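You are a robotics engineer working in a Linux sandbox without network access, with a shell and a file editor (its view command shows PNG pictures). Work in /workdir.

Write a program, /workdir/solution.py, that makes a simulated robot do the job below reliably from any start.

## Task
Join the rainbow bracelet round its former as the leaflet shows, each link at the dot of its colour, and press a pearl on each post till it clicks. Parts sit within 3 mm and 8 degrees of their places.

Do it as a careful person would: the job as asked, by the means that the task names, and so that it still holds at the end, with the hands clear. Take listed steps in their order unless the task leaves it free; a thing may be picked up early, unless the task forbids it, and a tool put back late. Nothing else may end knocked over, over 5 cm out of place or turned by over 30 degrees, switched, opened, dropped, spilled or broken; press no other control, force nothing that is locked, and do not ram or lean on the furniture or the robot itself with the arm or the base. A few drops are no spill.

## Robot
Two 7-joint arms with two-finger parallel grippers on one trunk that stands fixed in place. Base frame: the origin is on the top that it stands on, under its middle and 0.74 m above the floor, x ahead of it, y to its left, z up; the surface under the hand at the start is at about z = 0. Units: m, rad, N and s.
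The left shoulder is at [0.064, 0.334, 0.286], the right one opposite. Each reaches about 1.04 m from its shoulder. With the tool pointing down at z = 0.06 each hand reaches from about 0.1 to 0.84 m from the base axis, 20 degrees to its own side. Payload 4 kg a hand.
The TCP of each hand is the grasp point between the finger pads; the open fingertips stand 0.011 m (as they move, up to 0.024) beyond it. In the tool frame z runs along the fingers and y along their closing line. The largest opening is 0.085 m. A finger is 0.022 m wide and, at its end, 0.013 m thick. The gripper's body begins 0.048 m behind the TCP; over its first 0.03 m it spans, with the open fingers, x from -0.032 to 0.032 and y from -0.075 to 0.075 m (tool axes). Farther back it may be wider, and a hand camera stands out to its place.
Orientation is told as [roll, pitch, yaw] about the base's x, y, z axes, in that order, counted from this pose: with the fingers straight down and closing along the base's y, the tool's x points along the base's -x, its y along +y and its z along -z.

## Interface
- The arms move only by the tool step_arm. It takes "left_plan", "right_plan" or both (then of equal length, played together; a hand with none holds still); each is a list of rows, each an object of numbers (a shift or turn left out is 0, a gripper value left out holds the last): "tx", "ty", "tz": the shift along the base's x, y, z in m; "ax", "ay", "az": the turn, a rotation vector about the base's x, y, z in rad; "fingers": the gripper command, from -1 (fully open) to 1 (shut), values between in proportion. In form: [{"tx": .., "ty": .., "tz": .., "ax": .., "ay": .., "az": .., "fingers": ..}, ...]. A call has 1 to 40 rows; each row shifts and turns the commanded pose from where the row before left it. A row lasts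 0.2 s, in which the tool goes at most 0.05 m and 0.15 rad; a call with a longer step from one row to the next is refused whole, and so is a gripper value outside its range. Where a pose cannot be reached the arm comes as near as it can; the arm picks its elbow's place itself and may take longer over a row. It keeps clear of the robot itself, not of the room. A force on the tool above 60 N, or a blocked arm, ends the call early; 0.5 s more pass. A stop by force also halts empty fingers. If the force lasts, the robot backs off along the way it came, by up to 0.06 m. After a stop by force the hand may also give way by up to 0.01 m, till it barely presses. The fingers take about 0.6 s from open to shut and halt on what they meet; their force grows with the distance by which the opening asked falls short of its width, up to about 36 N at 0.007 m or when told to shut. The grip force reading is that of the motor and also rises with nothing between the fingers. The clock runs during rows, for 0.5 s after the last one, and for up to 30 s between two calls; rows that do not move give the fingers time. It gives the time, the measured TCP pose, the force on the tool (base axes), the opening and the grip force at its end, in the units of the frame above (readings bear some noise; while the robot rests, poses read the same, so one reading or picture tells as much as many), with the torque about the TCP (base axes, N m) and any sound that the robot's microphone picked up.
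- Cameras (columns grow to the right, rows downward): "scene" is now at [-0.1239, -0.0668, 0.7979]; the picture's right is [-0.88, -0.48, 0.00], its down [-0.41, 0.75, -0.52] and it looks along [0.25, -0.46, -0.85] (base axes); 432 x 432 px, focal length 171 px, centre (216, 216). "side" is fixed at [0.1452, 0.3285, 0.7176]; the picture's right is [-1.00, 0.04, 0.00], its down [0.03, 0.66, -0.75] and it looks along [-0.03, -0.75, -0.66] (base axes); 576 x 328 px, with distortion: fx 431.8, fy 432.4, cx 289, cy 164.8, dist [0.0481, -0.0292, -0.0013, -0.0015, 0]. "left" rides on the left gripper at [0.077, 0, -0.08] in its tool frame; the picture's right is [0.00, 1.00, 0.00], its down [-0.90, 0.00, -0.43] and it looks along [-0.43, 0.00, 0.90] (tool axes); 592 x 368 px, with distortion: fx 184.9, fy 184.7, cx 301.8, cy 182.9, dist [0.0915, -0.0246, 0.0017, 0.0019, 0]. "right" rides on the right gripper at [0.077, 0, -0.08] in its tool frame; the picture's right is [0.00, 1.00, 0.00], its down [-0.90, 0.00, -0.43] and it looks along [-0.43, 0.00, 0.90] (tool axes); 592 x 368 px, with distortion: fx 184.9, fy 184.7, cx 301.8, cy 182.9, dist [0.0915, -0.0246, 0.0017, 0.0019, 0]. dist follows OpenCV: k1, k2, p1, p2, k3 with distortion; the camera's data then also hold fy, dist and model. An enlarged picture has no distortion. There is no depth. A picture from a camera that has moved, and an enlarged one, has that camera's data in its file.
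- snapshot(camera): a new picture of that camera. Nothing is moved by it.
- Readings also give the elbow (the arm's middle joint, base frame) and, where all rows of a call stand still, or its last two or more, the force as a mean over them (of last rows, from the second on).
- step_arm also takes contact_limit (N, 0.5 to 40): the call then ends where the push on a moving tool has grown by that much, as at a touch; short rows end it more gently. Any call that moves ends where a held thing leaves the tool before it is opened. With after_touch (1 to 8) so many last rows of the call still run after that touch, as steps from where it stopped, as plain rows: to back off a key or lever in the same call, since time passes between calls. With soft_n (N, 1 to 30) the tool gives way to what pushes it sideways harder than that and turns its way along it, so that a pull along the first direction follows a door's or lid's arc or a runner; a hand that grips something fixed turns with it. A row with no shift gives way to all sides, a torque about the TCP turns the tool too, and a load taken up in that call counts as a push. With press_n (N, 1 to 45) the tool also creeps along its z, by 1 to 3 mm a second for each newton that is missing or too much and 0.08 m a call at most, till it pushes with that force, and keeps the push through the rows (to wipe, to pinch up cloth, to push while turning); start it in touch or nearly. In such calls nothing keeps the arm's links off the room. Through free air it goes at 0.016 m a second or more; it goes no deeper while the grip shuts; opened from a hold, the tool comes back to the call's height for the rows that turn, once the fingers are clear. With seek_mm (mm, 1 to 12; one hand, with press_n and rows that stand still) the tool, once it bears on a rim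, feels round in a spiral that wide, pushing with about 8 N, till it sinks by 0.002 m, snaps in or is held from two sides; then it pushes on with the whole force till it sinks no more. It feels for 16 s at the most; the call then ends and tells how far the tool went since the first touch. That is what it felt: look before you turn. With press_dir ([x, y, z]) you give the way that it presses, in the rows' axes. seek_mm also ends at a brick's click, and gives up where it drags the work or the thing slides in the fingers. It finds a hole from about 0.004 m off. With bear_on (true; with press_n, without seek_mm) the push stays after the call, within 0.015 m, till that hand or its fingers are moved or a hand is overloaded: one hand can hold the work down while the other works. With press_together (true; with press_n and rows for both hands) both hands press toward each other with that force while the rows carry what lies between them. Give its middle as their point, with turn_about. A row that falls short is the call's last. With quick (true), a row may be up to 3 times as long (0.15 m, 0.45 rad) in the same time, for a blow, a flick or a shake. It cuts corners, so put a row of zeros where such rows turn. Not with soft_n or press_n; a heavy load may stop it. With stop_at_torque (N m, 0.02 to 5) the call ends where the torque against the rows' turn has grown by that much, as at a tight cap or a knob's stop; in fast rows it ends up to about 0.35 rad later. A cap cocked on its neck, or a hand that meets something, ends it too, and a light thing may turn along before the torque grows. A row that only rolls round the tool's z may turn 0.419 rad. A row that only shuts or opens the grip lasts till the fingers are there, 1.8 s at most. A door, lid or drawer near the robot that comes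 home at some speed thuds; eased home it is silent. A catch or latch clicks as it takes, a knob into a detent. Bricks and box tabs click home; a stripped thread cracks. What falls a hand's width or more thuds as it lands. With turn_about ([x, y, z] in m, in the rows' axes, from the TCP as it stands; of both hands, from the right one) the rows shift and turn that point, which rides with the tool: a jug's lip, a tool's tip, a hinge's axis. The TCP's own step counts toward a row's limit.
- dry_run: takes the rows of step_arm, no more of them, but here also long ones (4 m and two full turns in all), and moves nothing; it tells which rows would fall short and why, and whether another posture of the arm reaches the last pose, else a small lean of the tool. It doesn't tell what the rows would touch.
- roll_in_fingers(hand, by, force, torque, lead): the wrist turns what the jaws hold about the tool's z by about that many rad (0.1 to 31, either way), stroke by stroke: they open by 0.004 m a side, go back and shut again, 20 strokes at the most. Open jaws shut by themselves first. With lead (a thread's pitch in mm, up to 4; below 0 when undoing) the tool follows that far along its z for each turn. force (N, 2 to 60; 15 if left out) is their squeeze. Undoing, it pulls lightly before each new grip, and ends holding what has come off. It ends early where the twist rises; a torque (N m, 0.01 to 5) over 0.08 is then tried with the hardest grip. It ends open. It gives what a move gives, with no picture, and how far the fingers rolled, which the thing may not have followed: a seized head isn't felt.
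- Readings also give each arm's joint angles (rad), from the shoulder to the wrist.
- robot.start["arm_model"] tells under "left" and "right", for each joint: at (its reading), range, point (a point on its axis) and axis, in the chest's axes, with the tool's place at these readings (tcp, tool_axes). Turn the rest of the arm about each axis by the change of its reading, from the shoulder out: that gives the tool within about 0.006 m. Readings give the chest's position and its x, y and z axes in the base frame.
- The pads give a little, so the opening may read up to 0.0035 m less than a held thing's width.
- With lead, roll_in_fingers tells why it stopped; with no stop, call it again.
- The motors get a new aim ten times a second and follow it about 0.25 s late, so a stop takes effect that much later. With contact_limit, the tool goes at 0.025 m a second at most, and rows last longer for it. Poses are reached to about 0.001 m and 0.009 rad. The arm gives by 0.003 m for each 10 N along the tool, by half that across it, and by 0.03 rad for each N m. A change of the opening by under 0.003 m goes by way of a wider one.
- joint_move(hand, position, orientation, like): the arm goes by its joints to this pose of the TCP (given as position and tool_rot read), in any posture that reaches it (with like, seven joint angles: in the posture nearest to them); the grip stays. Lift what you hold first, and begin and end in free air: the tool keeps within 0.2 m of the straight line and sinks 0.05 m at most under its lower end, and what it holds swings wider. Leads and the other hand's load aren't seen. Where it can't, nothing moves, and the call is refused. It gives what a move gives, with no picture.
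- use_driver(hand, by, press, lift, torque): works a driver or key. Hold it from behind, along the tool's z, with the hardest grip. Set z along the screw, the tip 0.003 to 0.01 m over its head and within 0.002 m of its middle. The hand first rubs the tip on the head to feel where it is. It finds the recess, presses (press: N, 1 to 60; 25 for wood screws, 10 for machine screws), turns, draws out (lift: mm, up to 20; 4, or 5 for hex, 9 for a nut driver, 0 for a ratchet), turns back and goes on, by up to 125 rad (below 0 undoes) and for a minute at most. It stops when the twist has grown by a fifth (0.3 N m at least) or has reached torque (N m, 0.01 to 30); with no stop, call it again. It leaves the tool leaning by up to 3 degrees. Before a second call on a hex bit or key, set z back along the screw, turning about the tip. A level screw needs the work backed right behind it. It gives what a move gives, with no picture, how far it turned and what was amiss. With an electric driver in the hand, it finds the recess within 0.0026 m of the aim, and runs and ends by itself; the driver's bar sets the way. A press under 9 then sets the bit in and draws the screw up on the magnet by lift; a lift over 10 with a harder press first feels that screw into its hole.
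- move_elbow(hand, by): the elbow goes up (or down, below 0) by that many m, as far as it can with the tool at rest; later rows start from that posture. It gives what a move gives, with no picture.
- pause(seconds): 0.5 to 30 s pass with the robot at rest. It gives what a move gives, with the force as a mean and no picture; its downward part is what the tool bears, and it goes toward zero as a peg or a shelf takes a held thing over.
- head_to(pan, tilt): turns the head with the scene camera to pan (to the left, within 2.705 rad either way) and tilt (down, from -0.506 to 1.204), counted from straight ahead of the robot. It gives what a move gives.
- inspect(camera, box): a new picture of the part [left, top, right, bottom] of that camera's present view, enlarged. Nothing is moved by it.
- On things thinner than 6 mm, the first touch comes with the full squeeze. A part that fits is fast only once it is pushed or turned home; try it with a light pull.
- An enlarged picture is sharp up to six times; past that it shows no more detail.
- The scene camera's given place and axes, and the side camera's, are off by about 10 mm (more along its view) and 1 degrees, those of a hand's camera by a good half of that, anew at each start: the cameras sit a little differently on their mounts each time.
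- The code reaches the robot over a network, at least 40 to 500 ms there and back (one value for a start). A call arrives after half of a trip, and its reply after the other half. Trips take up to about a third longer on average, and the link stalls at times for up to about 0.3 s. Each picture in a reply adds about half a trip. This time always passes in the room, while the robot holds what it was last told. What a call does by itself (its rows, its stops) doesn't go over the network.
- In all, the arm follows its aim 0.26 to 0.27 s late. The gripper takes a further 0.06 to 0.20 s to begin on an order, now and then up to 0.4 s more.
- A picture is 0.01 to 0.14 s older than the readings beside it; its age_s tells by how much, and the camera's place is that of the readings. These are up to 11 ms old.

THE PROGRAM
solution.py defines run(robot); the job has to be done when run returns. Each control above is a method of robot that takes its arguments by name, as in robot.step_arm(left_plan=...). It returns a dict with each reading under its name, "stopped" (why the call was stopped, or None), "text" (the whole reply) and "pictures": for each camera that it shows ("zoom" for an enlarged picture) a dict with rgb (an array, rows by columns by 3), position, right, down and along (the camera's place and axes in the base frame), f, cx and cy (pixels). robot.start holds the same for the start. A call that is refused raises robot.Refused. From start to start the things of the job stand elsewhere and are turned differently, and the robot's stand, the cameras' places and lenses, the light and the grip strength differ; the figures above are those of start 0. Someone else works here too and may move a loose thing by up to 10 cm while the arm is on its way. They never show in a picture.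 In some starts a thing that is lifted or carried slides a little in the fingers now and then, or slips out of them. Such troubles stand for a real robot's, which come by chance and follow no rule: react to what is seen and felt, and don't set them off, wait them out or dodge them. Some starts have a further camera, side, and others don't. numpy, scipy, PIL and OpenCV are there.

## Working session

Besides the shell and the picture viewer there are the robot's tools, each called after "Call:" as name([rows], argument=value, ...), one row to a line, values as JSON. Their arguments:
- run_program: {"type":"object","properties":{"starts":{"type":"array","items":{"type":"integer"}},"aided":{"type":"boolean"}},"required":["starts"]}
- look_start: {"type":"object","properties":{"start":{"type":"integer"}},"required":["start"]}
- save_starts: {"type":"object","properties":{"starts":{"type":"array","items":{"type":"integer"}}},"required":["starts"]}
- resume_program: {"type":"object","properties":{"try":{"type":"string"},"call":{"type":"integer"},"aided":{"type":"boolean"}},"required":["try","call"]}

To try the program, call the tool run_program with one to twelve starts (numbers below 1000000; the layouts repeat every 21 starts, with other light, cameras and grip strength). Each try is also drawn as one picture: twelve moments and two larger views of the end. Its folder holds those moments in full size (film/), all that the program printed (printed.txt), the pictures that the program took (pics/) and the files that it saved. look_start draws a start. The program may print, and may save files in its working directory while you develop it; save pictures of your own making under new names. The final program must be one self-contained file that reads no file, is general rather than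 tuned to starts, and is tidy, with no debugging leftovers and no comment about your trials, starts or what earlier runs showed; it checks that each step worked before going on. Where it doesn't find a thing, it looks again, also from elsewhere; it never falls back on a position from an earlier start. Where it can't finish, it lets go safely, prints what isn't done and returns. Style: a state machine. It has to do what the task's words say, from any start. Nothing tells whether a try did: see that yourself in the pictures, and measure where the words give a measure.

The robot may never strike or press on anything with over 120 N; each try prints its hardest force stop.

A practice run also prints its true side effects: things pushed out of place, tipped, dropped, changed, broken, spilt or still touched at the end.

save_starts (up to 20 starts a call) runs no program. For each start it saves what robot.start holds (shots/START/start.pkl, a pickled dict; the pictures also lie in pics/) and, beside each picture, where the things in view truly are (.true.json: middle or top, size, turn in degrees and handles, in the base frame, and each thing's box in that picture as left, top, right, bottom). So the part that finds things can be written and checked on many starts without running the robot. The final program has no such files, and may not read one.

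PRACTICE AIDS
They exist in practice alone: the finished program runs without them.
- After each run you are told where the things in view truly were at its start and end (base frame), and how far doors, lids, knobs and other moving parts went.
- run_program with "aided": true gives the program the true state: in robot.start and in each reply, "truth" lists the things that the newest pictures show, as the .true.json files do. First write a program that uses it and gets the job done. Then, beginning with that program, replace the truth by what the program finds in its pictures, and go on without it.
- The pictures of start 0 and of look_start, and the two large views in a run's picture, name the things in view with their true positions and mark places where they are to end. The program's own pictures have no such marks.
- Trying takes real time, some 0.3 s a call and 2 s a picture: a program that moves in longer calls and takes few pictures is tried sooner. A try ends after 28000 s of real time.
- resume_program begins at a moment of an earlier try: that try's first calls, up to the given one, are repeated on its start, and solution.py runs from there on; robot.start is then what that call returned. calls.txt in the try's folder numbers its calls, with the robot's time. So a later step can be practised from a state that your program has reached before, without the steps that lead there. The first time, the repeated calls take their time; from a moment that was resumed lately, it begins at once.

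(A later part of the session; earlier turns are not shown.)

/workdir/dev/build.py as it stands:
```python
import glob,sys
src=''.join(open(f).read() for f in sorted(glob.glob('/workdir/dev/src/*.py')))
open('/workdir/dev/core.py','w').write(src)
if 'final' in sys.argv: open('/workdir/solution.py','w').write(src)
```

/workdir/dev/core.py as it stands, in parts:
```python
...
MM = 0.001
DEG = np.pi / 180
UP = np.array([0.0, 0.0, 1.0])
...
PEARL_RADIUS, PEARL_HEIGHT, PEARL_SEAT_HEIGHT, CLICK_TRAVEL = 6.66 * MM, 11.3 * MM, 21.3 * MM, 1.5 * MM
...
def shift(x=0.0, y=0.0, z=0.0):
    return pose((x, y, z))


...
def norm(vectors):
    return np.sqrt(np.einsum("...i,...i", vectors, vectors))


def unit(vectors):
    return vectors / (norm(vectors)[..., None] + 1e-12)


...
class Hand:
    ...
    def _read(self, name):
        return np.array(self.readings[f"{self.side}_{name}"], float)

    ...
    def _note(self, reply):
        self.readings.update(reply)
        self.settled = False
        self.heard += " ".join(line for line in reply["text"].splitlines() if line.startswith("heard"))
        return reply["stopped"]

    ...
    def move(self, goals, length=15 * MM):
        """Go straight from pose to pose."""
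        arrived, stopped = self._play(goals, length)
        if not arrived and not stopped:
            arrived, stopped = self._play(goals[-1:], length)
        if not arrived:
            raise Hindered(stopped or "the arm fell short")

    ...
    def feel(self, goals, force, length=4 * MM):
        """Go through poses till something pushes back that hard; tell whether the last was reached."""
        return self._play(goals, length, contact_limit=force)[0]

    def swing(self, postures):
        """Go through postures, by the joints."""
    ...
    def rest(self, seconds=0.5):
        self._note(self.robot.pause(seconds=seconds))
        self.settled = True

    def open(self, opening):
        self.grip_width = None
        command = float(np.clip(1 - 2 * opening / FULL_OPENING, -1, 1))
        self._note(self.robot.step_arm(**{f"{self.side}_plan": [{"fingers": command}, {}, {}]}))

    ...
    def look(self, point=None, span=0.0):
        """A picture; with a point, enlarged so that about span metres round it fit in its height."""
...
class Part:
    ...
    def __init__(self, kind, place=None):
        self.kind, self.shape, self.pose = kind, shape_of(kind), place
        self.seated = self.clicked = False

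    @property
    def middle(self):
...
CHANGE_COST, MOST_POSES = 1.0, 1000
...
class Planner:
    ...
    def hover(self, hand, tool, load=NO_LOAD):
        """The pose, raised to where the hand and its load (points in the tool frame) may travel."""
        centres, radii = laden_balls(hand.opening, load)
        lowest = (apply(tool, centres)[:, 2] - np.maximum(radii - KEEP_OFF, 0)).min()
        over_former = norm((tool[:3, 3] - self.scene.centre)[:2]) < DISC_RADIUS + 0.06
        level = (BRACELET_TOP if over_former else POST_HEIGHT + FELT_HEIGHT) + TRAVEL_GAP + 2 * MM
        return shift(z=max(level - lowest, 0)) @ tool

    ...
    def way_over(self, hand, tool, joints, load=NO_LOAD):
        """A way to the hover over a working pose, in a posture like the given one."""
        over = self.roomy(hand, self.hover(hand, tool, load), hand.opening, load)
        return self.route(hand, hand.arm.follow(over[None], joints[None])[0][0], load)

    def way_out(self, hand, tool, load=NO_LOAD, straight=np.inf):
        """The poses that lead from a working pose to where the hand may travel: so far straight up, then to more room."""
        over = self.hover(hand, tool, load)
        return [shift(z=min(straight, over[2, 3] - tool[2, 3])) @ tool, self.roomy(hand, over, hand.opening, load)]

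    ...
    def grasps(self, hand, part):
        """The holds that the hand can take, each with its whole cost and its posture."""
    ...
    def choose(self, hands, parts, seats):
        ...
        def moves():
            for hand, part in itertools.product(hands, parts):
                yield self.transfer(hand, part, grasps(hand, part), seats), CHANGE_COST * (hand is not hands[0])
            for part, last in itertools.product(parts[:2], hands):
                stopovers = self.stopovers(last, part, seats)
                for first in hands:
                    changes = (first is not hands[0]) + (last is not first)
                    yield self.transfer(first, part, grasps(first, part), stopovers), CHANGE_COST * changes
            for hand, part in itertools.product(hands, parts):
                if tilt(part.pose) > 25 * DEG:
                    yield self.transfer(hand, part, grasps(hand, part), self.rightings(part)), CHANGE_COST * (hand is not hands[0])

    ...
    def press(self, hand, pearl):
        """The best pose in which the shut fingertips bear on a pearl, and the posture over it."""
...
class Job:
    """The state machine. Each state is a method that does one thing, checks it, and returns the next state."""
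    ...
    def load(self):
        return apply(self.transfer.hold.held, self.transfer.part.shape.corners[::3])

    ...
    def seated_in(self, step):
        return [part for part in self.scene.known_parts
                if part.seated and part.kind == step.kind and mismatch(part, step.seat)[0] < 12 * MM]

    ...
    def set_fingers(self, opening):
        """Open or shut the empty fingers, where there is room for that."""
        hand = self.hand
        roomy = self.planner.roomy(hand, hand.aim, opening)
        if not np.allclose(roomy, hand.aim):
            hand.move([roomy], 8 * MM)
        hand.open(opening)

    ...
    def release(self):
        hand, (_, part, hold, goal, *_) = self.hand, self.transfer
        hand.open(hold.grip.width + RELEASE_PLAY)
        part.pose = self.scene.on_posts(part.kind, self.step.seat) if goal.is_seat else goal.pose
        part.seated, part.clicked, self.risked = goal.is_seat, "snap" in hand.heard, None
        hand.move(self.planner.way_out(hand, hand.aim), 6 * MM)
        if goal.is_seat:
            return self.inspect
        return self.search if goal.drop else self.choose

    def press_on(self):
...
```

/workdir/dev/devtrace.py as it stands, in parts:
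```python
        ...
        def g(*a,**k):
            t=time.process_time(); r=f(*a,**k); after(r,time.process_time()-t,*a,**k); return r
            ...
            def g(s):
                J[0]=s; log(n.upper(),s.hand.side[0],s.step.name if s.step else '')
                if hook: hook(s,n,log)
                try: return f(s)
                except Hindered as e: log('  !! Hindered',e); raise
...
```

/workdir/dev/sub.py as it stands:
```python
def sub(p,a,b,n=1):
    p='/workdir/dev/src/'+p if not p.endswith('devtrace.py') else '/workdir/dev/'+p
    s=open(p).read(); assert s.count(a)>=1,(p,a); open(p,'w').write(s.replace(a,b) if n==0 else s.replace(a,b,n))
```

```bash
cd /workdir; sed -n 1,200p runs/028_start62/log.txt | cut -c1-170 | grep -v identify | head -40; for s in 54 33 24 29; do echo == $s; grep -E "PRESS_ON|feel 18|snap" runs/028_start$s/log.txt | cut -c1-140 | awk '/PRESS_ON/{printf "\n%s %s %s:",$4,$5,$6} /snap/{printf " SNAP"} /feel/{for(i=6;i<=NF;i++)printf " %s",$i}' | head -40; done
```

```text
   0.0 c0 GET_READY l 
   7.9 c4 TAKE_OVER l 
  14.6 c10   leaflet (374.7 -221.1 0.0 | 0.0 0.0 35.5) 1.3s
  46.3 c25   calibrated [-1.4  0.4 -8.2 -2.5 -2.3 -0.2] (154.8 -340.7 12.0 | 0.0 0.0 45.3) 0.36
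  46.3 c25   leaflet (376.4 -210.8 0.0 | 0.0 0.0 37.9) 2.1s
  46.3 c25 CHOOSE l 
  46.3 c25 SEARCH l blue link
  55.5 c40 CHOOSE l blue link
  55.5 c40   plan left STAGE (334.8 -440.7 -0.3 | 0.0 0.0 120.0) w41 tilt 0 lean -20 drop 0 cost 7.67 8.6s
  55.5 c40 APPROACH l blue link
  83.3 c45   again (303.4 -387.7 -0.8 | -0.0 0.0 95.3) was (303.8 -387.0 -0.6 | 0.1 -0.0 95.1) v19 [0.84]
  83.3 c45 PICK l blue link
  86.8 c46   feel 4.0 reached True off [ 0.1  0.1 -0.2] [-0.1  0.3 -0.3] F [0.1 0.6 0.2] open 53.1
  88.4 c47   gripped 41.0
  91.0 c48 CARRY l blue link
  93.6 c49 ALIGN l blue link
  94.8 c51   in fingers moved [-0.6  0.8 -0.2] [ 0.  -0.2  0.1] open 41.0 v20 [0.85 0.85 0.85]
  94.8 c51 SET_DOWN l blue link
 101.2 c52   feel 4.0 reached False off [ 0.3 -1.1  3.7] [-0.2  0.1  0.2] F [ 0.7 -0.2  0.1] open 41.0
 101.2 c52 RELEASE l blue link
 105.7 c54 CHOOSE l blue link
 105.7 c54   plan left STAGE (334.8 -440.7 -0.3 | 0.0 0.0 120.0) w41 tilt 0 lean -20 drop 0 cost 7.34 7.6s
 105.7 c54 APPROACH l blue link
 117.2 c58   again (335.4 -441.8 -0.8 | -0.2 0.1 120.2) was (334.8 -440.7 -0.3 | 0.0 0.0 120.0) v21 [0.84]
 117.2 c58 PICK l blue link
 120.8 c59   feel 4.0 reached True off [-0.2  0.7  0.1] [-0.1 -0.1  0.2] F [ 0.   0.5 -0.7] open 52.8
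 122.3 c60   gripped 41.0
 124.9 c61 CARRY l blue link
 126.0 c62 ALIGN l blue link
 127.2 c64   in fingers moved [-0.2  0.8  0.8] [-0.2 -0.4  0.2] open 41.0 v22 [0.87 0.87 0.87]
 127.2 c64 SET_DOWN l blue link
 133.5 c65   feel 4.0 reached True off [-0.  -0.8  3.4] [-0.2 -0.1  0.2] F [0.6 0.5 3.2] open 41.0
 133.5 c65 RELEASE l blue link
 137.8 c67 CHOOSE l blue link
 137.8 c67   plan left STAGE (334.8 -440.7 -0.3 | 0.0 0.0 120.0) w41 tilt 0 lean -20 drop 0 cost 7.35 8.6s
 137.8 c67 APPROACH l blue link
 150.2 c71   again (334.9 -442.0 -0.8 | -0.1 0.0 120.3) was (334.8 -440.7 -0.3 | 0.0 0.0 120.0) v23 [0.83]
 150.2 c71 PICK l blue link
 153.9 c72   feel 4.0 reached True off [-0.5  0.6 -0.5] [ 0.2 -0.2  0.2] F [ 0.9  0.  -0.3] open 52.9
 155.7 c73   gripped 40.7
== 54

l pearl 5: False off [ 1.7 -1.1 6.6] [-0.4 0.1 -0.1] F [ 1.3 -1.1 7.4] open 0.0
l pearl 5: False off [ 1.6 -1.5 6.3] [-0.5 0.2 0.4] F [0.9 0.2 8.1] open 0.0
l pearl 5: False off [ 1.8 -1.1 6.6] [-0.4 -0.2 -0. ] F [1.2 0.1 8.3] open 0.1 SNAP
l pearl 5: False off [ 1.6 -1. 7.3] [-0.2 0.3 0.4] F [1.2 1.8 8.7] open 0.0
l pearl 5: False off [ 2.2 -1.5 7.2] [-0.3 0.3 0.1] F [2.2 1. 9.2] open 0.0
l pearl 5: False off [ 1.9 -0.9 7.4] [-0.5 -0.1 -0.2] F [2.4 0.9 8.6] open 0.1
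l pearl 5: False off [ 1.9 -1.5 7.2] [-0.3 0.4 0.3] F [ 1.8 0.7 10.4] open 0.1
l pearl 5: False off [ 1.3 -1.3 7.4] [-0.5 0.1 0.1] F [ 2.4 1.2 10.3] open 0.0
l pearl 5: False off [ 1.8 -1.3 7.5] [-0.4 -0.1 -0. ] F [1.7 0.7 7.9] open 0.1
l pearl 5: False off [ 1.8 -1.5 7.5] [-0.3 -0.1 -0. ] F [1.7 0.4 8.5] open 0.0
l pearl 6: False off [ 3.1 -0.2 6.6] [-0.3 -0.1 -0.1] F [3.2 2.2 8.9] open 0.1
l pearl 6: SNAP False off [ 2.9 -0.1 5.8] [-0.2 -0.1 0.1] F [3.7 3.2 9. ] open 0.0
l pearl 4: False off [ 2. -1.2 6.1] [-0.4 0.1 -0. ] F [3.4 1.6 8.3] open 0.0
l pearl 4: False off [ 1.1 -1.1 6.7] [-0.1 0.2 0.2] F [2.4 0.6 6.7] open 0.0
l pearl 4: False off [ 1.7 -0.6 6.7] [-0.4 0.1 0. ] F [1.5 0.8 6.8] open 0.0
l pearl 4: False off [ 1.5 -1.4 6.5] [-0.5 0. -0. ] F [2.1 0.9 5.9] open 0.0
l pearl 4: False off [ 2.2 -1.1 6.6] [-0.2 0.2 -0.3] F [1.3 1.7 8. ] open 0.0
l pearl 4: False off [ 2.3 -1.9 6.8] [-0.4 0.1 0.2] F [1.8 1.2 7.6] open 0.0
l pearl 4: False off [ 2.1 -1.7 6.5] [-0.5 0.1 -0. ] F [2.5 1.7 7.4] open 0.1 SNAP
l pearl 4: False off [ 1.7 -1.1 7.8] [-0.5 -0. 0.2] F [1.4 2.4 9.5] open 0.1
l pearl 4: False off [ 2.5 -1. 7.4] [-0.4 0.1 0. ] F [0.7 1.4 7.9] open 0.0
l pearl 4: False off [ 1.6 -1. 7.2] [-0.3 0.1 0.3] F [2.1 1. 8.4] open 0.0
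l pearl 4: False off [ 1.9 -1.2 7. ] [-0.5 0.2 0.1] F [1.2 1.8 7.7] open 0.1
l pearl 1: False off [ 1.6 -1.5 6.3] [-0.5 0.2 -0.2] F [2.7 0.8 8. ] open 0.0 SNAP
l pearl 1: False off [ 1.4 -0.9 6. ] [-0.3 -0.1 0. ] F [2.3 0. 7.4] open 0.0
l pearl 1: False off [ 0.5 -0.7 6.4] [-0.4 -0.1 0. ] F [-1.1 4.4 9.2] open 0.0
l pearl 1: False off [ 2.1 -1.5 6.3] [-0.2 0.2 -0.1] F [2.6 1.5 8.6] open 0.0
l pearl 1: False off [0.1 0.5 6.4] [-0.4 0.4 -0.1] F [-1.6 5.9 11.2] open 0.0
l pearl 1: False off [ 1.4 -0.9 6.8] [-0.3 0. 0. ] F [2.2 0.5 8.4] open 0.2
l pearl 1: False off [-0.3 -0.3 6.8] [-0.1 0. 0.2] F [0.1 3.1 9.2] open 0.0
l pearl 1: False off [ 1.4 -0.9 6.9] [-0.3 -0. 0. ] F [2.2 1.2 9.4] open 0.0
l pearl 1: False off [ 0.7 -0.1 6.4] [-0.5 -0.2 -0.2] F [-0.5 3.8 10.4] open 0.2
l pearl 1: False off [ 1.6 -1.4 6.6] [-0.3 0.1 0.1] F [1.2 1.5 9.8] open 0.0
l pearl 1: False off [-0.1 0.1 6.4] [-0.4 0.1 0.1] F [-0.8 3.9 9.7] open 0.1
l pearl 2: SNAP False off [ 1.9 -1. 6.1] [-0.2 -0.1 0.4] F [1. 3.4 9.3] open 0.1
l pearl 3: False off [ 3.3 -0.8 6.8] [-0.3 0.3 0.1] F [2.1 3. 9. ] open 0.3
l pearl 3: False off [ 3.4 -0.5 6.3] [-0.3 0.1 -0.1] F [3.8 2.4 8.1] open 0.0
l pearl 3: False off [ 3.1 -0.4 6.9] [-0. -0.1 -0.3] F [3.1 2.8 8.1] open 0.0
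l pearl 3: False off [ 3.2 -0.7 6.3] [-0.3 -0.2 -0. ] F [3.6 1.7 7.4] open 0.0
== 33

l pearl 5: SNAP False off [ 1.4 -1.3 7.3] [-0.2 0.3 0.3] F [ 1.8 -0.4 8.3] open 0.0
l pearl 6: False off [ 3. -0.8 6.2] [-0.2 -0. 0.3] F [2.9 3.2 7.9] open 0.0
l pearl 6: SNAP False off [ 3.2 -0.1 6. ] [-0.5 -0. -0.3] F [2.4 3.3 8.7] open 0.1
l pearl 4: False off [ 1.2 -1.3 6.9] [-0.4 0. 0.1] F [1.8 0.7 7.4] open 0.2
l pearl 4: False off [ 1.5 -0.9 7.2] [-0.4 0.1 0.2] F [1.5 1.1 7.3] open 0.1
l pearl 4: False off [ 1. -1.2 6.9] [-0.3 -0.2 0. ] F [1.9 0.3 8.1] open 0.0
l pearl 4: False off [ 2.1 -0.9 6.6] [-0.4 -0. 0.2] F [2. 0.6 7.4] open 0.0
l pearl 4: False off [ 1.9 -0.7 6.7] [-0. 0.1 0.3] F [2. 1.3 7.6] open 0.1
l pearl 4: False off [ 1.8 -1.5 6.7] [-0.5 0.1 0. ] F [1.1 0.8 7.8] open 0.0
l pearl 4: False off [ 1.2 -1.2 6.7] [-0.3 0.3 -0.2] F [1.6 1.3 7.8] open 0.0
l pearl 4: SNAP False off [ 2.2 -1.2 5.7] [-0.4 0.1 -0.1] F [1.6 0.7 8.5] open 0.0
l pearl 1: False off [ 2.4 -1.5 6. ] [-0.1 0.1 0.4] F [ 2.9 -0.6 6.5] open 0.2
l pearl 1: SNAP False off [0.7 0. 6.9] [-0.1 0.2 -0.1] F [ 1.2 6.9 10.8] open 0.1
l pearl 2: SNAP False off [ 1.6 -0.1 6. ] [-0.5 -0. 0.4] F [2.3 2.1 8.1] open 0.0== 24

l pearl 5: False off [ 2.3 -1.2 5.8] [-0.5 0.1 -0. ] F [1.5 2.8 9.7] open 0.0
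l pearl 5: False off [ 1.7 -1.8 6.3] [-0.2 -0. 0.1] F [1.3 1. 8.2] open 0.1
l pearl 5: False off [-0.3 -0.7 6.3] [-0.5 -0.2 -0.3] F [-0.6 3.1 8.4] open 0.0
l pearl 5: False off [ 1.9 -2.6 6.2] [-0.4 -0. 0. ] F [0.9 1.6 7.7] open 0.0
l pearl 5: SNAP False off [ 0.1 -1.2 6.4] [-0.1 -0.1 -0. ] F [-0.3 5.1 9.6] open 0.1
l pearl 4: False off [ 2. -0.9 5.8] [-0.4 -0. 0.1] F [2.2 1.5 7.2] open 0.1
l pearl 4: False off [ 1.9 -1.6 5.6] [-0.2 0.3 -0.2] F [3. 1.1 7.7] open 0.0
l pearl 4: False off [ 2. -0.8 5.7] [-0.4 0.2 0.2] F [0.9 0.2 7.3] open 0.0
l pearl 4: False off [ 1.2 -1.4 5.4] [-0.6 0.2 -0. ] F [2.4 0.1 8.6] open 0.0
l pearl 4: False off [ 1.9 -1.2 5.5] [-0.4 -0.1 0.2] F [2.6 0.7 9.9] open 0.0
l pearl 4: False off [ 1.7 -1.3 5.7] [-0.4 0.2 -0.1] F [1.7 0.8 7.1] open 0.4
l pearl 6: SNAP False off [2.3 1.1 5.4] [-0.4 0. 0.1] F [ 2.8 6.9 11.1] open 0.0
l pearl 3: False off [ 2.6 -0.9 5.8] [-0.4 -0.1 0. ] F [3.2 2.1 9.6] open 0.0
l pearl 3: False off [ 2.9 -0.1 5.7] [-0.2 0.1 0.2] F [2.9 1.1 7.6] open 0.0
l pearl 3: SNAP False off [ 2.2 -0.1 5.9] [-0.5 -0.1 0.2] F [1.3 4.1 9.6] open 0.0
l pearl 1: True off [0.2 0.1 2.9] [-0.1 0.2 -0. ] F [0.6 0.5 5.3] open 0.0
l pearl 1: True off [0.7 0.1 2.3] [-0.2 -0.2 -0. ] F [-0.2 0.1 4.3] open 0.0
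l pearl 1: True off [0. 0.5 2.3] [-0.3 0.5 -0.5] F [-1.4 2.2 5.9] open 0.2
l pearl 1: True off [ 0.2 -0.6 2. ] [-0.1 0.2 -0.1] F [0.4 1.2 5.4] open 0.2
l pearl 1: True off [-0.5 -1.1 2.7] [-0.1 0. -0.1] F [0.2 2.9 6.4] open 0.3
l pearl 1: True off [ 0.7 -0.5 2.3] [-0.2 -0.1 -0.1] F [0.6 1.8 4.5] open 0.0
l pearl 1: True off [0.1 0.1 1.9] [-0.2 -0. 0.1] F [-0.3 2. 4.3] open 0.0
l pearl 1: True off [ 0.5 -0.1 2.4] [-0. -0.2 -0.3] F [1.8 1.1 5.3] open 0.0
l pearl 1: True off [-0.7 0. 2. ] [-0.1 0. -0.1] F [0.2 2.1 3.7] open 0.0
l pearl 1: True off [ 0.3 -0.8 2.2] [-0.1 -0. 0.2] F [1.2 0.7 5.2] open 0.2
l pearl 1: True off [0.3 0.5 2.2] [-0.1 0. 0.1] F [-0.2 0.7 3.7] open 0.0== 29

r pearl 1: SNAP False off [1.9 0.2 5.6] [ 0. -0.1 0.1] F [1.6 0.7 8.6] open 0.3
r pearl 2: SNAP False off [2.7 0.5 5.1] [ 0.3 -0. -0.1] F [ 1.2 -2. 8.5] open 0.1
r pearl 3: False off [3. 0.4 5.7] [ 0.1 0.1 -0.1] F [ 1.9 -1.2 7.6] open 0.0
r pearl 3: SNAP False off [ 1.5 -0.3 5.4] [ 0.2 -0.2 -0. ] F [ 0.3 -2. 7.6] open 0.1
r pearl 6: SNAP False off [ 2.2 -0.5 5. ] [0.1 0. 0.1] F [ 1.9 -1.3 8.6] open 0.0
r pearl 4: SNAP False off [2.8 0.2 5.4] [ 0.1 -0.1 -0.1] F [ 1.8 -1.1 8.4] open 0.0
r pearl 5: SNAP False off [3.1 0.2 5.1] [ 0.1 0.1 -0. ] F [ 0.8 -0.7 8.7] open 0.1
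```

```bash
cd /workdir && grep -n -B4 -A3 "snap" runs/028_start54/log.txt | cut -c1-170 | head -50; echo; grep -n "pearl" runs/028_start24/log.txt | grep -vE "identify|CHOOSE|PRESS_ON|INSPECT_C" | cut -c1-100 | head -70
```

```text
147- 531.0 c237 CHOOSE l pearl 5
148- 531.0 c237 PRESS_ON l pearl 5
149- 546.3 c241   feel 4.0 reached True off [ 0.1 -0.1 -0.1] [-0.  -0.2 -0.1] F [ 0.7 -0.1  0. ] open 0.1
150- 548.8 c242   feel 18.0 reached False off [ 1.8 -1.1  6.6] [-0.4 -0.2 -0. ] F [1.2 0.1 8.3] open 0.1
151: 548.8 c243     < step_arm stopped: None heard: snap
152- 552.1 c244 INSPECT_CLOSELY l pearl 5
153- 567.7 c252   ring re 0.5/0.1 or 0.1/0.2 ye 0.5/0.1 gr 1.1/0.3 bl 0.7/0.1 pu 0.6/0.2 pe 0.9/1.1 [54, 55] 0.69 0.81 0.71 0.60 0.62 0.70 0.96 1.6s
154- 567.7 c252 CHOOSE l pearl 5
--
217- 921.1 c395   ring re 0.4/-0.1 or 0.1/0.2 ye 0.5/0.0 gr 0.6/0.2 bl 0.5/-0.1 pu 0.7/0.2 pe 0.7/1.2 pe 0.2/1.3 [74, 75] 0.71 0.82 0.74 0.59 0.61 0.66 0.96 0.98 1.6s
218- 921.1 c395 CHOOSE l pearl 6
219- 921.1 c395 PRESS_ON l pearl 6
220- 935.9 c399   feel 4.0 reached True off [ 0.1 -0.3 -0.6] [ 0.  -0.1  0.1] F [-0.2  0.8 -0.1] open 0.0
221: 935.9 c400     < step_arm stopped: None heard: snap
222- 938.3 c400   feel 18.0 reached False off [ 2.9 -0.1  5.8] [-0.2 -0.1  0.1] F [3.7 3.2 9. ] open 0.0
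223- 941.6 c402 CHOOSE l pearl 6
224- 941.6 c402   plan left seat w13 tilt 0 lean 30 drop 4 cost 1.29 4.1s
--
275-1182.7 c509 CHOOSE l pearl 4
276-1182.7 c509 PRESS_ON l pearl 4
277-1197.9 c513   feel 4.0 reached True off [ 0.  -0.6 -0.2] [-0.   0.1 -0.1] F [-0.6  0.5  0.2] open 0.1
278-1200.4 c514   feel 18.0 reached False off [ 2.1 -1.7  6.5] [-0.5  0.1 -0. ] F [2.5 1.7 7.4] open 0.1
279:1200.4 c515     < step_arm stopped: None heard: snap
280-1203.7 c516 INSPECT_CLOSELY l pearl 4
281-1219.0 c524   ring re 0.3/-0.1 or 0.6/0.0 ye 0.4/0.1 gr 0.7/0.3 bl 0.5/0.0 pu 0.5/0.1 pe 0.7/1.0 pe 0.5/1.1 pe 0.3/0.1 [92, 93] 0.71 0.83 0.73 0.50 0.60 0.67 0.95 0.9
282-1219.0 c524 CHOOSE l pearl 4
--
322-1398.7 c601 CHOOSE l pearl 1
323-1398.7 c601 PRESS_ON l pearl 1
324-1407.2 c605   feel 4.0 reached True off [-0.   0.2 -0.3] [-0.1  0.1 -0.2] F [ 0.9 -0.1  0.4] open 0.0
325-1409.7 c606   feel 18.0 reached False off [ 1.6 -1.5  6.3] [-0.5  0.2 -0.2] F [2.7 0.8 8. ] open 0.0
326:1409.7 c607     < step_arm stopped: None heard: snap
327-1413.0 c608 INSPECT_CLOSELY l pearl 1
328-1431.9 c617   ring re 0.4/-0.4 or 0.1/-0.2 ye 0.4/-0.2 gr 0.6/0.1 bl 0.4/-0.1 pu 0.6/0.3 pe 0.6/0.9 pe 0.3/0.9 pe 0.1/-0.0 pe 0.3/-0.0 [106, 107] 0.72 0.83 0.74 0.48 
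329-1431.9 c617 CHOOSE l pearl 1
--
404-1768.0 c775   ring re 0.5/0.2 or 0.4/0.5 ye 0.2/-0.3 gr 0.3/-0.3 bl 0.7/0.3 pu 0.6/0.1 pe 0.1/0.5 pe 0.7/0.3 pe 0.6/0.0 pe 0.1/0.0 pe 0.3/0.2 [131] 0.64 0.83 0.75 0.4
405-1768.0 c775 CHOOSE l pearl 2
406-1768.0 c775 PRESS_ON l pearl 2
407-1774.8 c778   feel 4.0 reached True off [ 0.4 -0.2 -0.2] [-0.   0.2 -0.1] F [ 0.2 -0.4 -0.5] open 0.1
408:1774.8 c779     < step_arm stopped: None heard: snap
409-1777.2 c779   feel 18.0 reached False off [ 1.9 -1.   6.1] [-0.2 -0.1  0.4] F [1.  3.4 9.3] open 0.1
410-1780.8 c781 CHOOSE l pearl 2
411-1780.8 c781   plan left seat w13 tilt 0 lean -30 drop 4 cost 0.40 2.4s
--
449-1929.1 c855   ring re 0.4/-0.1 or 0.6/0.2 ye 0.4/-0.3 gr 0.9/0.5 bl 0.6/-0.1 pu 0.6/0.2 pe 0.4/0.1 pe 0.8/1.1 pe 0.6/1.2 pe 0.2/0.3 pe 0.3/0.2 pe 0.3/1.0 [142, 143] 0
450-1929.1 c855 CHOOSE l pearl 3
451-1929.1 c855 PRESS_ON l pearl 3
452-1938.4 c858   feel 4.0 reached True off [ 0.1 -0.1 -0.3] [-0.   0.   0.1] F [ 0.6 -0.7  0.5] open 0.0
453:1938.4 c859     < step_arm stopped: None heard: snap

121: 409.3 c185 APPROACH l pearl 5
123: 426.0 c190 PICK l pearl 5
126: 434.3 c193 CARRY l pearl 5
127: 440.4 c195 ALIGN l pearl 5
130: 441.7 c198 SET_DOWN l pearl 5
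132: 446.4 c199 RELEASE l pearl 5
133: 450.2 c201 INSPECT l pearl 5
166: 619.3 c271 APPROACH l pearl 4
168: 638.5 c277 PICK l pearl 4
173: 647.2 c280 RECOVER l pearl 4
177: 667.4 c290 SEARCH l pearl 4
183: 694.8 c306   examine pearl None v68 [0.29 0.32 0.44 0.39 0.24 0.30 0.23 0.30]
185: 730.8 c320   examine pearl None v72 [0.18 0.20 0.14 0.23 0.17 0.23 0.15 0.17]
187: 758.0 c333   examine pearl None v76 [0.00 0.00 0.00 0.00 0.00 0.00 0.00 0.00]
190: 758.0 c333 APPROACH l pearl 4
192: 769.7 c338 SEARCH l pearl 4
198: 803.9 c356   examine pearl (125.3 -277.4 24.1 | 14.3 87.0 -131.2) v85 [0.34 0.37 0.33 0.39 0.25
201: 803.9 c356 APPROACH l pearl 4
203: 820.9 c361 PICK l pearl 4
206: 829.1 c364 CARRY l pearl 4
209: 833.3 c366 RECOVER l pearl 4
213: 853.5 c376 SEARCH l pearl 4
220: 881.6 c393   examine pearl None v97 [0.30 0.34 0.46 0.38 0.31 0.33 0.20 0.31]
221: 895.2 c399   examine pearl (209.2 -186.8 6.7 | -51.9 81.2 -87.9) v99 [0.69 0.70 0.93 0.78 0.78 
223: 921.2 c412   examine pearl None v103 [0.00 0.00 0.00 0.00 0.00 0.00 0.00 0.00]
225: 945.0 c425   examine pearl (294.4 -159.4 0.4 | -2.0 -0.6 -5.1) v107 [0.98 0.97 0.72 0.67 0.72 0
228: 945.0 c425 APPROACH l pearl 4
230: 963.7 c430 PICK l pearl 4
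233: 972.1 c433 CARRY l pearl 4
234: 978.1 c435 ALIGN l pearl 4
237: 979.4 c438 SET_DOWN l pearl 4
239: 984.5 c439 RELEASE l pearl 4
240: 988.2 c441 INSPECT l pearl 4
280:1247.6 c538 APPROACH l pearl 6
282:1261.7 c542 PICK l pearl 6
285:1270.0 c545 CARRY l pearl 6
286:1279.6 c547 ALIGN l pearl 6
289:1281.0 c550 SET_DOWN l pearl 6
291:1286.2 c551 RELEASE l pearl 6
292:1290.0 c553 INSPECT l pearl 6
301:1305.0 c561 APPROACH l pearl 3
303:1316.5 c566 PICK l pearl 3
306:1324.9 c569 CARRY l pearl 3
307:1331.6 c572 ALIGN l pearl 3
310:1332.9 c575 SET_DOWN l pearl 3
312:1337.6 c576 RELEASE l pearl 3
313:1341.4 c578 INSPECT l pearl 3
334:1421.1 c614 APPROACH l pearl 1
336:1432.4 c619 PICK l pearl 1
339:1441.1 c622 CARRY l pearl 1
340:1449.0 c624 ALIGN l pearl 1
343:1450.4 c627 SET_DOWN l pearl 1
345:1455.9 c628 RELEASE l pearl 1
346:1459.7 c630 INSPECT l pearl 1
416:1774.1 c771 APPROACH l pearl 2
418:1793.0 c776 PICK l pearl 2
420:1798.0 c777   !! Hindered the fingers did not close on the pearl part as planned
421:1798.0 c777 RECOVER l pearl 2
425:1820.9 c787 SEARCH l pearl 2
427:1841.0 c798   examine pearl (179.9 -300.0 16.2 | 47.4 84.9 143.6) v168 [0.50 0.54 0.81 0.49 0.95
430:1841.0 c798 SEARCH l pearl 2
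432:1875.6 c811   examine pearl (119.9 -272.1 15.5 | 95.0 87.5 9.6) v172 [0.40 0.43 0.41 0.32 0.39 0
435:1875.6 c811 SEARCH l pearl 2
437:1913.5 c825   examine pearl (125.5 -280.6 15.0 | -50.8 85.8 113.1) v176 [0.51 0.52 0.17 0.37 0.4
440:1913.5 c825 SEARCH l pearl 2
442:1952.2 c839   examine pearl (125.2 -280.6 14.7 | 2.9 84.4 161.7) v180 [0.52 0.68 0.19 0.35 0.34 
445:1952.2 c839 SEARCH l pearl 2
447:1981.7 c852   examine pearl (175.7 -298.2 17.3 | -66.3 87.9 -20.8) v184 [0.35 0.40 0.83 0.92 0.5
450:1981.7 c852 SEARCH l pearl 2
452:2012.0 c864   examine pearl (125.1 -280.6 14.7 | 164.2 88.0 -34.2) v188 [0.32 0.31 0.47 0.33 0.4
```

```bash
cd /workdir/dev && python3 - <<'E'
import pickle,numpy as np
for s,c in ((54,(.1552,-.34)),(33,(.1552,-.34)),(24,(.1552,-.2688))):
    D=pickle.load(open(f'/workdir/runs/028_start{s}/data.pkl','rb')); last={}
    snaps=[l.split()[0] for l in open(f'/workdir/runs/028_start{s}/log.txt') if 'snap' in l]; print(s,'snaps',snaps)
    for i,v in enumerate(D['views']):
        for t in v['truth']:
            d=np.array(t['centre'][:2])-c
            if t['name'][0]=='p' and abs(np.hypot(*d)-.036)<.002 and t['centre'][2]<.045:
                k=int(round((75-np.degrees(np.arctan2(d[1],d[0])))/60))%6+1; st=(t['centre'][2],tuple(t['foot_top_z']),t['tilt'])
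                if last.get(k)!=st: print('  ',v['time'],'pearl',k,st,t['yaw']); last[k]=st
E
grep -n -A3 "PRESS_ON l pearl 5" ../runs/028_start33/log.txt | cut -c1-150; grep -E " ring " ../runs/028_start33/log.txt | cut -c1-150 | sed -n '8,16p'
```

```text
54 snaps ['548.8', '935.9', '1200.4', '1409.7', '1774.8', '1938.4']
   465.7 pearl 5 (0.041, (0.035, 0.046), 0) -71.0
   878.9 pearl 6 (0.041, (0.035, 0.046), 0) -162.0
   952.0 pearl 6 (0.039, (0.034, 0.045), 0) -159.0
   972.9 pearl 4 (0.041, (0.035, 0.046), 0) -45.0
   1398.7 pearl 1 (0.041, (0.035, 0.046), 0) -46.0
   1418.6 pearl 1 (0.039, (0.034, 0.045), 0) -52.0
   1768.0 pearl 2 (0.041, (0.035, 0.046), 0) -71.0
   1788.1 pearl 2 (0.039, (0.034, 0.045), 0) -72.0
   1807.0 pearl 3 (0.041, (0.035, 0.046), 0) -71.0
   1948.8 pearl 3 (0.039, (0.034, 0.045), 0) -62.0
33 snaps ['558.0', '677.5', '981.0', '1057.1', '1102.3']
   550.7 pearl 5 (0.041, (0.035, 0.046), 0) -68.0
   618.9 pearl 6 (0.041, (0.035, 0.046), 0) -160.0
   692.7 pearl 6 (0.039, (0.034, 0.045), 0) -158.0
   714.3 pearl 4 (0.041, (0.035, 0.046), 0) -42.0
   998.2 pearl 4 (0.039, (0.034, 0.045), 0) -26.0
   1020.0 pearl 1 (0.041, (0.035, 0.046), 0) -43.0
   1073.9 pearl 1 (0.039, (0.034, 0.045), 0) -41.0
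   1095.5 pearl 2 (0.041, (0.035, 0.046), 0) -75.0
   1119.5 pearl 2 (0.039, (0.034, 0.045), 0) -78.0
24 snaps ['612.8', '1298.4', '1414.6']
   451.5 pearl 5 (0.041, (0.035, 0.046), 0) 25.0
   638.5 pearl 5 (0.039, (0.034, 0.045), 0) 59.0
   989.6 pearl 4 (0.041, (0.035, 0.046), 0) 28.0
   1291.3 pearl 6 (0.041, (0.035, 0.046), 0) 119.0
   1316.5 pearl 6 (0.039, (0.034, 0.045), 0) 117.0
   1342.7 pearl 3 (0.041, (0.035, 0.046), 0) -5.0
   1432.4 pearl 3 (0.039, (0.034, 0.045), 0) -1.0
151: 550.7 c237 PRESS_ON l pearl 5
152- 558.0 c240   feel 4.0 reached True off [-0.   0.6 -0.4] [0.2 0.2 0.2] F [ 0.5  0.  -0.2] open 0.0
153- 558.0 c241     < step_arm stopped: None heard: snap
154- 560.5 c241   feel 18.0 reached False off [ 1.4 -1.3  7.3] [-0.2  0.3  0.3] F [ 1.8 -0.4  8.3] open 0.0
 432.8 c205   ring re 0.8/0.1 ye 0.4/0.0 bl 0.3/0.0 [50] 0.78 0.61 0.62 0.4s
 444.7 c210   ring re 0.8/0.1 or 1.8/-0.3 ye 0.9/0.0 gr 1.0/0.0 bl 0.7/0.2 pu 0.6/0.2 [51] 0.79 0.85 0.68 0.61 0.58 0.69 0.7s
 540.3 c232   ring re 0.4/-0.0 ye 0.6/-0.0 bl 0.2/-0.0 [54] 0.72 0.79 0.61 0.4s
 550.7 c237   ring re 0.2/0.2 or 0.1/0.2 ye 0.6/-0.2 gr 0.4/-0.3 bl 0.4/-0.1 pu 0.3/-0.3 pe 0.8/0.6 [55] 0.73 0.87 0.82 0.66 0.62 0.69 0.96 0.7s
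 609.9 c256   ring re? 0.2/0.2 ye? 0.6/-0.2 bl? 0.4/-0.1 [58] 0.00 0.34 0.31 0.3s
 618.9 c261   ring re? 0.2/0.2 or? 0.1/0.2 ye 0.5/0.1 gr 0.4/0.0 bl 1.1/0.4 pu 0.6/0.4 pe 0.9/0.4 pe 1.6/0.3 [59] 0.00 0.00 0.51 0.72 0.55 0.88 0.97 0
 662.3 c279   ring re 0.5/0.0 or 0.5/0.4 ye 0.4/0.4 gr 0.6/0.1 bl 0.2/-0.1 pu 0.4/0.3 pe 0.2/1.1 pe 0.5/1.1 [60, 61] 0.71 0.83 0.78 0.60 0.64 0.73 0.9
 705.4 c299   ring re 0.4/0.1 ye 0.5/-0.0 bl 0.6/0.1 [64] 0.72 0.73 0.60 0.4s
 714.3 c304   ring re 0.5/-0.1 or 0.3/-0.1 ye 0.4/-0.4 gr 0.8/0.1 bl 1.1/0.1 pu 0.5/-0.1 pe 0.3/-0.1 pe 1.0/0.7 pe 0.4/0.7 [65] 0.71 0.87 0.77 0.61 0.
```

```bash
cd /workdir/dev
python3 - <<'E'
from sub import sub
sub('40_scene.py','''        self.seated = self.clicked = False
''','''        self.seated = self.clicked = False
        self.stopovers = 0
''')
sub('50_planner.py','''grasps(first, part), stopovers), CHANGE_COST * changes
''','''grasps(first, part), stopovers), CHANGE_COST * changes + 0.5 + 2 * part.stopovers
''')
sub('60_job.py','''        if goal.is_seat:
            return self.inspect
''','''        if goal.is_seat:
            return self.inspect
        part.stopovers += 1
''')
E
python3 build.py && cat > ex4.py <<'E'
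"""practice experiment: drop every pearl on its post and press it stepwise with leaning fingertips"""
import sys; sys.path.insert(0,'/workdir/dev')
import core, devtrace
from core import *
def run(robot):
    seats=Job.seats; out=open('press.txt','w'); N=[0]
    def drop_seats(s):
        G=seats(s)
        return [g._replace(drop=4*MM) for g in G] if s.step.kind=='pearl' else G
    Job.seats=drop_seats
    core.PRESS_LEANS,core.PRESS_BACKS=np.array([-22.5,22.5])*DEG,[7*MM]
    def press_on(s):
        h,pearl=s.hand,s.seated_in(s.step)[0]; pearl.pose=shift(z=CLICK_TRAVEL)@s.step.seat
        tool,joints=s.planner.press(h,pearl); s.set_fingers(0.0); h.swing(s.planner.way_over(h,tool,joints))
        before=tool@shift(z=-3*MM); h.feel([shift(z=-6*MM)@s.planner.hover(h,before),before],4); h.move([tool@shift(z=-1*MM)],2*MM)
        inw=unit(tool[:3,2]*[1,1,0]); A=np.array([inw,np.cross(UP,inw),UP]); ang=(5,22,40)[N[0]%3]; N[0]+=1
        D=np.sin(ang*DEG)*inw-np.cos(ang*DEG)*UP; h.rest(); F0=h._read('ft_force'); cmd=np.zeros(3)
        print('==',s.step.name,h.side,'dir',ang,'lean sign',np.sign(tool[2,0]),file=out)
        def step(d,tag):
            h.heard=''; cmd[:]+=d
            st=h._note(s.robot.step_arm(**{h.side+'_plan':[dict(tx=d[0],ty=d[1],tz=d[2]),{},{},{}]})); F=h._read('ft_force')-F0; P=h.pose; h.settled=True
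            v=h.look(pearl.middle,0.05); t=min((t for t in h.readings['truth'] if t['name'][0]=='p'),key=lambda t:norm(np.array(t['centre'])-pearl.middle))
            L=[(x['tilt'],x['centre'][2]) for x in h.readings['truth'] if 'link' in x['name'] and norm(np.array(x['centre'])-pearl.middle)<.028]
            print(tag,'cmd',np.round(A@cmd*1e3,1),'at',np.round(A@(P[:3,3]-tool[:3,3])*1e3,1),'F',np.round(A@F,1),'pearl',t['centre'],t['tilt'],L,h.heard,st or '','v',v.id,file=out,flush=True)
            return F[2],'snap' in h.heard
        step(np.zeros(3),'0'); snapped=False
        for k in range(12):
            f,sn=step(D*1.2*MM,'p'); snapped|=sn
            if f>17: break
        if not snapped:
            for d in (A[0],A[0],-2*A[0],-A[0],-A[0],2*A[0],A[1],A[1],-2*A[1],-A[1],-A[1],2*A[1]):
                f,sn=step(d*MM,'w')
                if sn: break
        for k in range(4): step(-D*2.4*MM,'r')
        h.aim=h.pose; pearl.clicked=True; h.move([before]+s.planner.way_out(h,before),6*MM); step(np.zeros(3),'e')
        return s.choose
    Job.press_on=press_on; Job.check_all=lambda s:None
    devtrace.run(robot)
E
```

```text
(no output)
```

Call:
run_program(starts=[23,26], aided=true)

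```text
start 23: the program ran to its end; ended at 1077 s after 676 calls; force stops 0; side effects: none; picture: runs/029_start23/film.png
truly, at the start (base frame, m): bracelet link middle [0.223, -0.39, 0.011], turned 15.0 degrees; bracelet link middle [0.014, -0.135, 0.015], turned 44.0 degrees; bracelet link middle [0.042, -0.094, 0.011], turned -135.0 degrees; bracelet link middle [0.301, -0.371, 0.015], turned 55.0 degrees; bracelet link middle [0.417, -0.41, 0.011], turned 50.0 degrees; pearl cap middle [0.112, -0.084, 0.011], turned -37.0 degrees; pearl cap middle [0.152, -0.114, 0.011], turned -37.0 degrees; pearl cap middle [0.192, -0.144, 0.011], turned -37.0 degrees; pearl cap middle [0.232, -0.174, 0.011], turned -37.0 degrees; pearl cap middle [0.272, -0.204, 0.011], turned -37.0 degrees; pearl cap middle [0.312, -0.234, 0.011], turned -37.0 degrees; rainbow bracelet leaflet middle [0.408, -0.038, 0.133], turned -56.0 degrees
truly, at the end (base frame, m): bracelet link middle [0.188, -0.278, 0.023], turned -15.0 degrees; bracelet link middle [0.164, -0.301, 0.027], turned -75.0 degrees; bracelet link middle [0.132, -0.292, 0.023], turned -135.0 degrees; bracelet link middle [0.123, -0.26, 0.027], turned 166.0 degrees; bracelet link middle [0.147, -0.237, 0.023], turned 104.0 degrees; pearl cap middle [0.19, -0.26, 0.039], turned -15.0 degrees; pearl cap middle [0.13, -0.243, 0.039], turned -47.0 degrees; pearl cap middle [0.121, -0.278, 0.041], turned -74.0 degrees; pearl cap middle [0.146, -0.303, 0.041], turned 3.0 degrees; pearl cap middle [0.181, -0.294, 0.039], turned -5.0 degrees; pearl cap middle [0.165, -0.234, 0.039], turned 39.0 degrees; starter link middle [0.179, -0.245, 0.027], turned 45.0 degrees; felt pearl pad middle [0.212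, -0.159, 0.003], turned -37.0 degrees; rainbow bracelet leaflet middle [0.408, -0.038, 0.133], turned -56.0 degrees
press_on: the fingertips can't get at the pearl
press_on: the fingertips can't get at the pearl
press_on: the fingertips can't get at the pearl
press_on: the fingertips can't get at the pearl
press_on: the fingertips can't get at the pearl
press_on: the fingertips can't get at the pearl
press_on: the fingertips can't get at the pearl
press_on: the fingertips can't get at the pearl
press_on: the fingertips can't get at the pearl
press_on: the fingertips can't get at the pearl
press_on: the fingertips can't get at the pearl
press_on: the fingertips can't get at the pearl
press_on: the fingertips can't get at the pearl
press_on: the fingertips can't get at the pearl
press_on: the fingertips can't get at the pearl
press_on: the fingertips can't get at the pearl
press_on: the fingertips can't get at the pearl
press_on: the fingertips can't get at the pearl
press_on: the fingertips can't get at the pearl
press_on: the fingertips can't get at the pearl
press_on: the fingertips can't get at the pearl
Not done: pearl 5, pearl 4

start 26: the program ran to its end; ended at 821 s after 546 calls; force stops 0; side effects: none; picture: runs/029_start26/film.png
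truly, at the start (base frame, m): bracelet link middle [0.159, -0.392, 0.011], turned 13.0 degrees; bracelet link middle [0.015, -0.136, 0.015], turned 51.0 degrees; bracelet link middle [0.02, -0.219, 0.011], turned -134.0 degrees; bracelet link middle [0.334, -0.333, 0.015], turned 73.0 degrees; bracelet link middle [0.306, -0.415, 0.011], turned 87.0 degrees; pearl cap middle [0.204, -0.115, 0.011], turned -39.0 degrees; pearl cap middle [0.243, -0.147, 0.011], turned -39.0 degrees; pearl cap middle [0.282, -0.178, 0.011], turned -39.0 degrees; pearl cap middle [0.321, -0.21, 0.011], turned -39.0 degrees; pearl cap middle [0.359, -0.241, 0.011], turned -39.0 degrees; pearl cap middle [0.398, -0.273, 0.011], turned -39.0 degrees; rainbow bracelet leaflet middle [0.324, 0.041, 0.133], turned -41.0 degrees; felt pearl pad middle [0.301, -0.194, 0.003], turned -39.0 degrees; starter link middle [0.179, -0.245, 0.027], turned 45.0 degrees
truly, at the end (base frame, m): bracelet link middle [0.188, -0.278, 0.023], turned -14.0 degrees; bracelet link middle [0.164, -0.301, 0.027], turned -76.0 degrees; bracelet link middle [0.132, -0.292, 0.023], turned -135.0 degrees; bracelet link middle [0.123, -0.26, 0.027], turned 165.0 degrees; bracelet link middle [0.146, -0.236, 0.023], turned 105.0 degrees; pearl cap middle [0.13, -0.243, 0.039], turned 34.0 degrees; pearl cap middle [0.121, -0.278, 0.039], turned 30.0 degrees; pearl cap middle [0.146, -0.303, 0.039], turned -28.0 degrees; pearl cap middle [0.181, -0.294, 0.039], turned -55.0 degrees; pearl cap middle [0.165, -0.234, 0.039], turned -59.0 degrees; pearl cap middle [0.19, -0.259, 0.039], turned -53.0 degrees; starter link middle [0.179, -0.245, 0.027], turned 45.0 degrees; felt pearl pad middle [0.301, -0.194,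 0.003], turned -39.0 degrees; rainbow bracelet leaflet middle [0.324, 0.041, 0.133], turned -41.0 degrees
The bracelet is finished.
```

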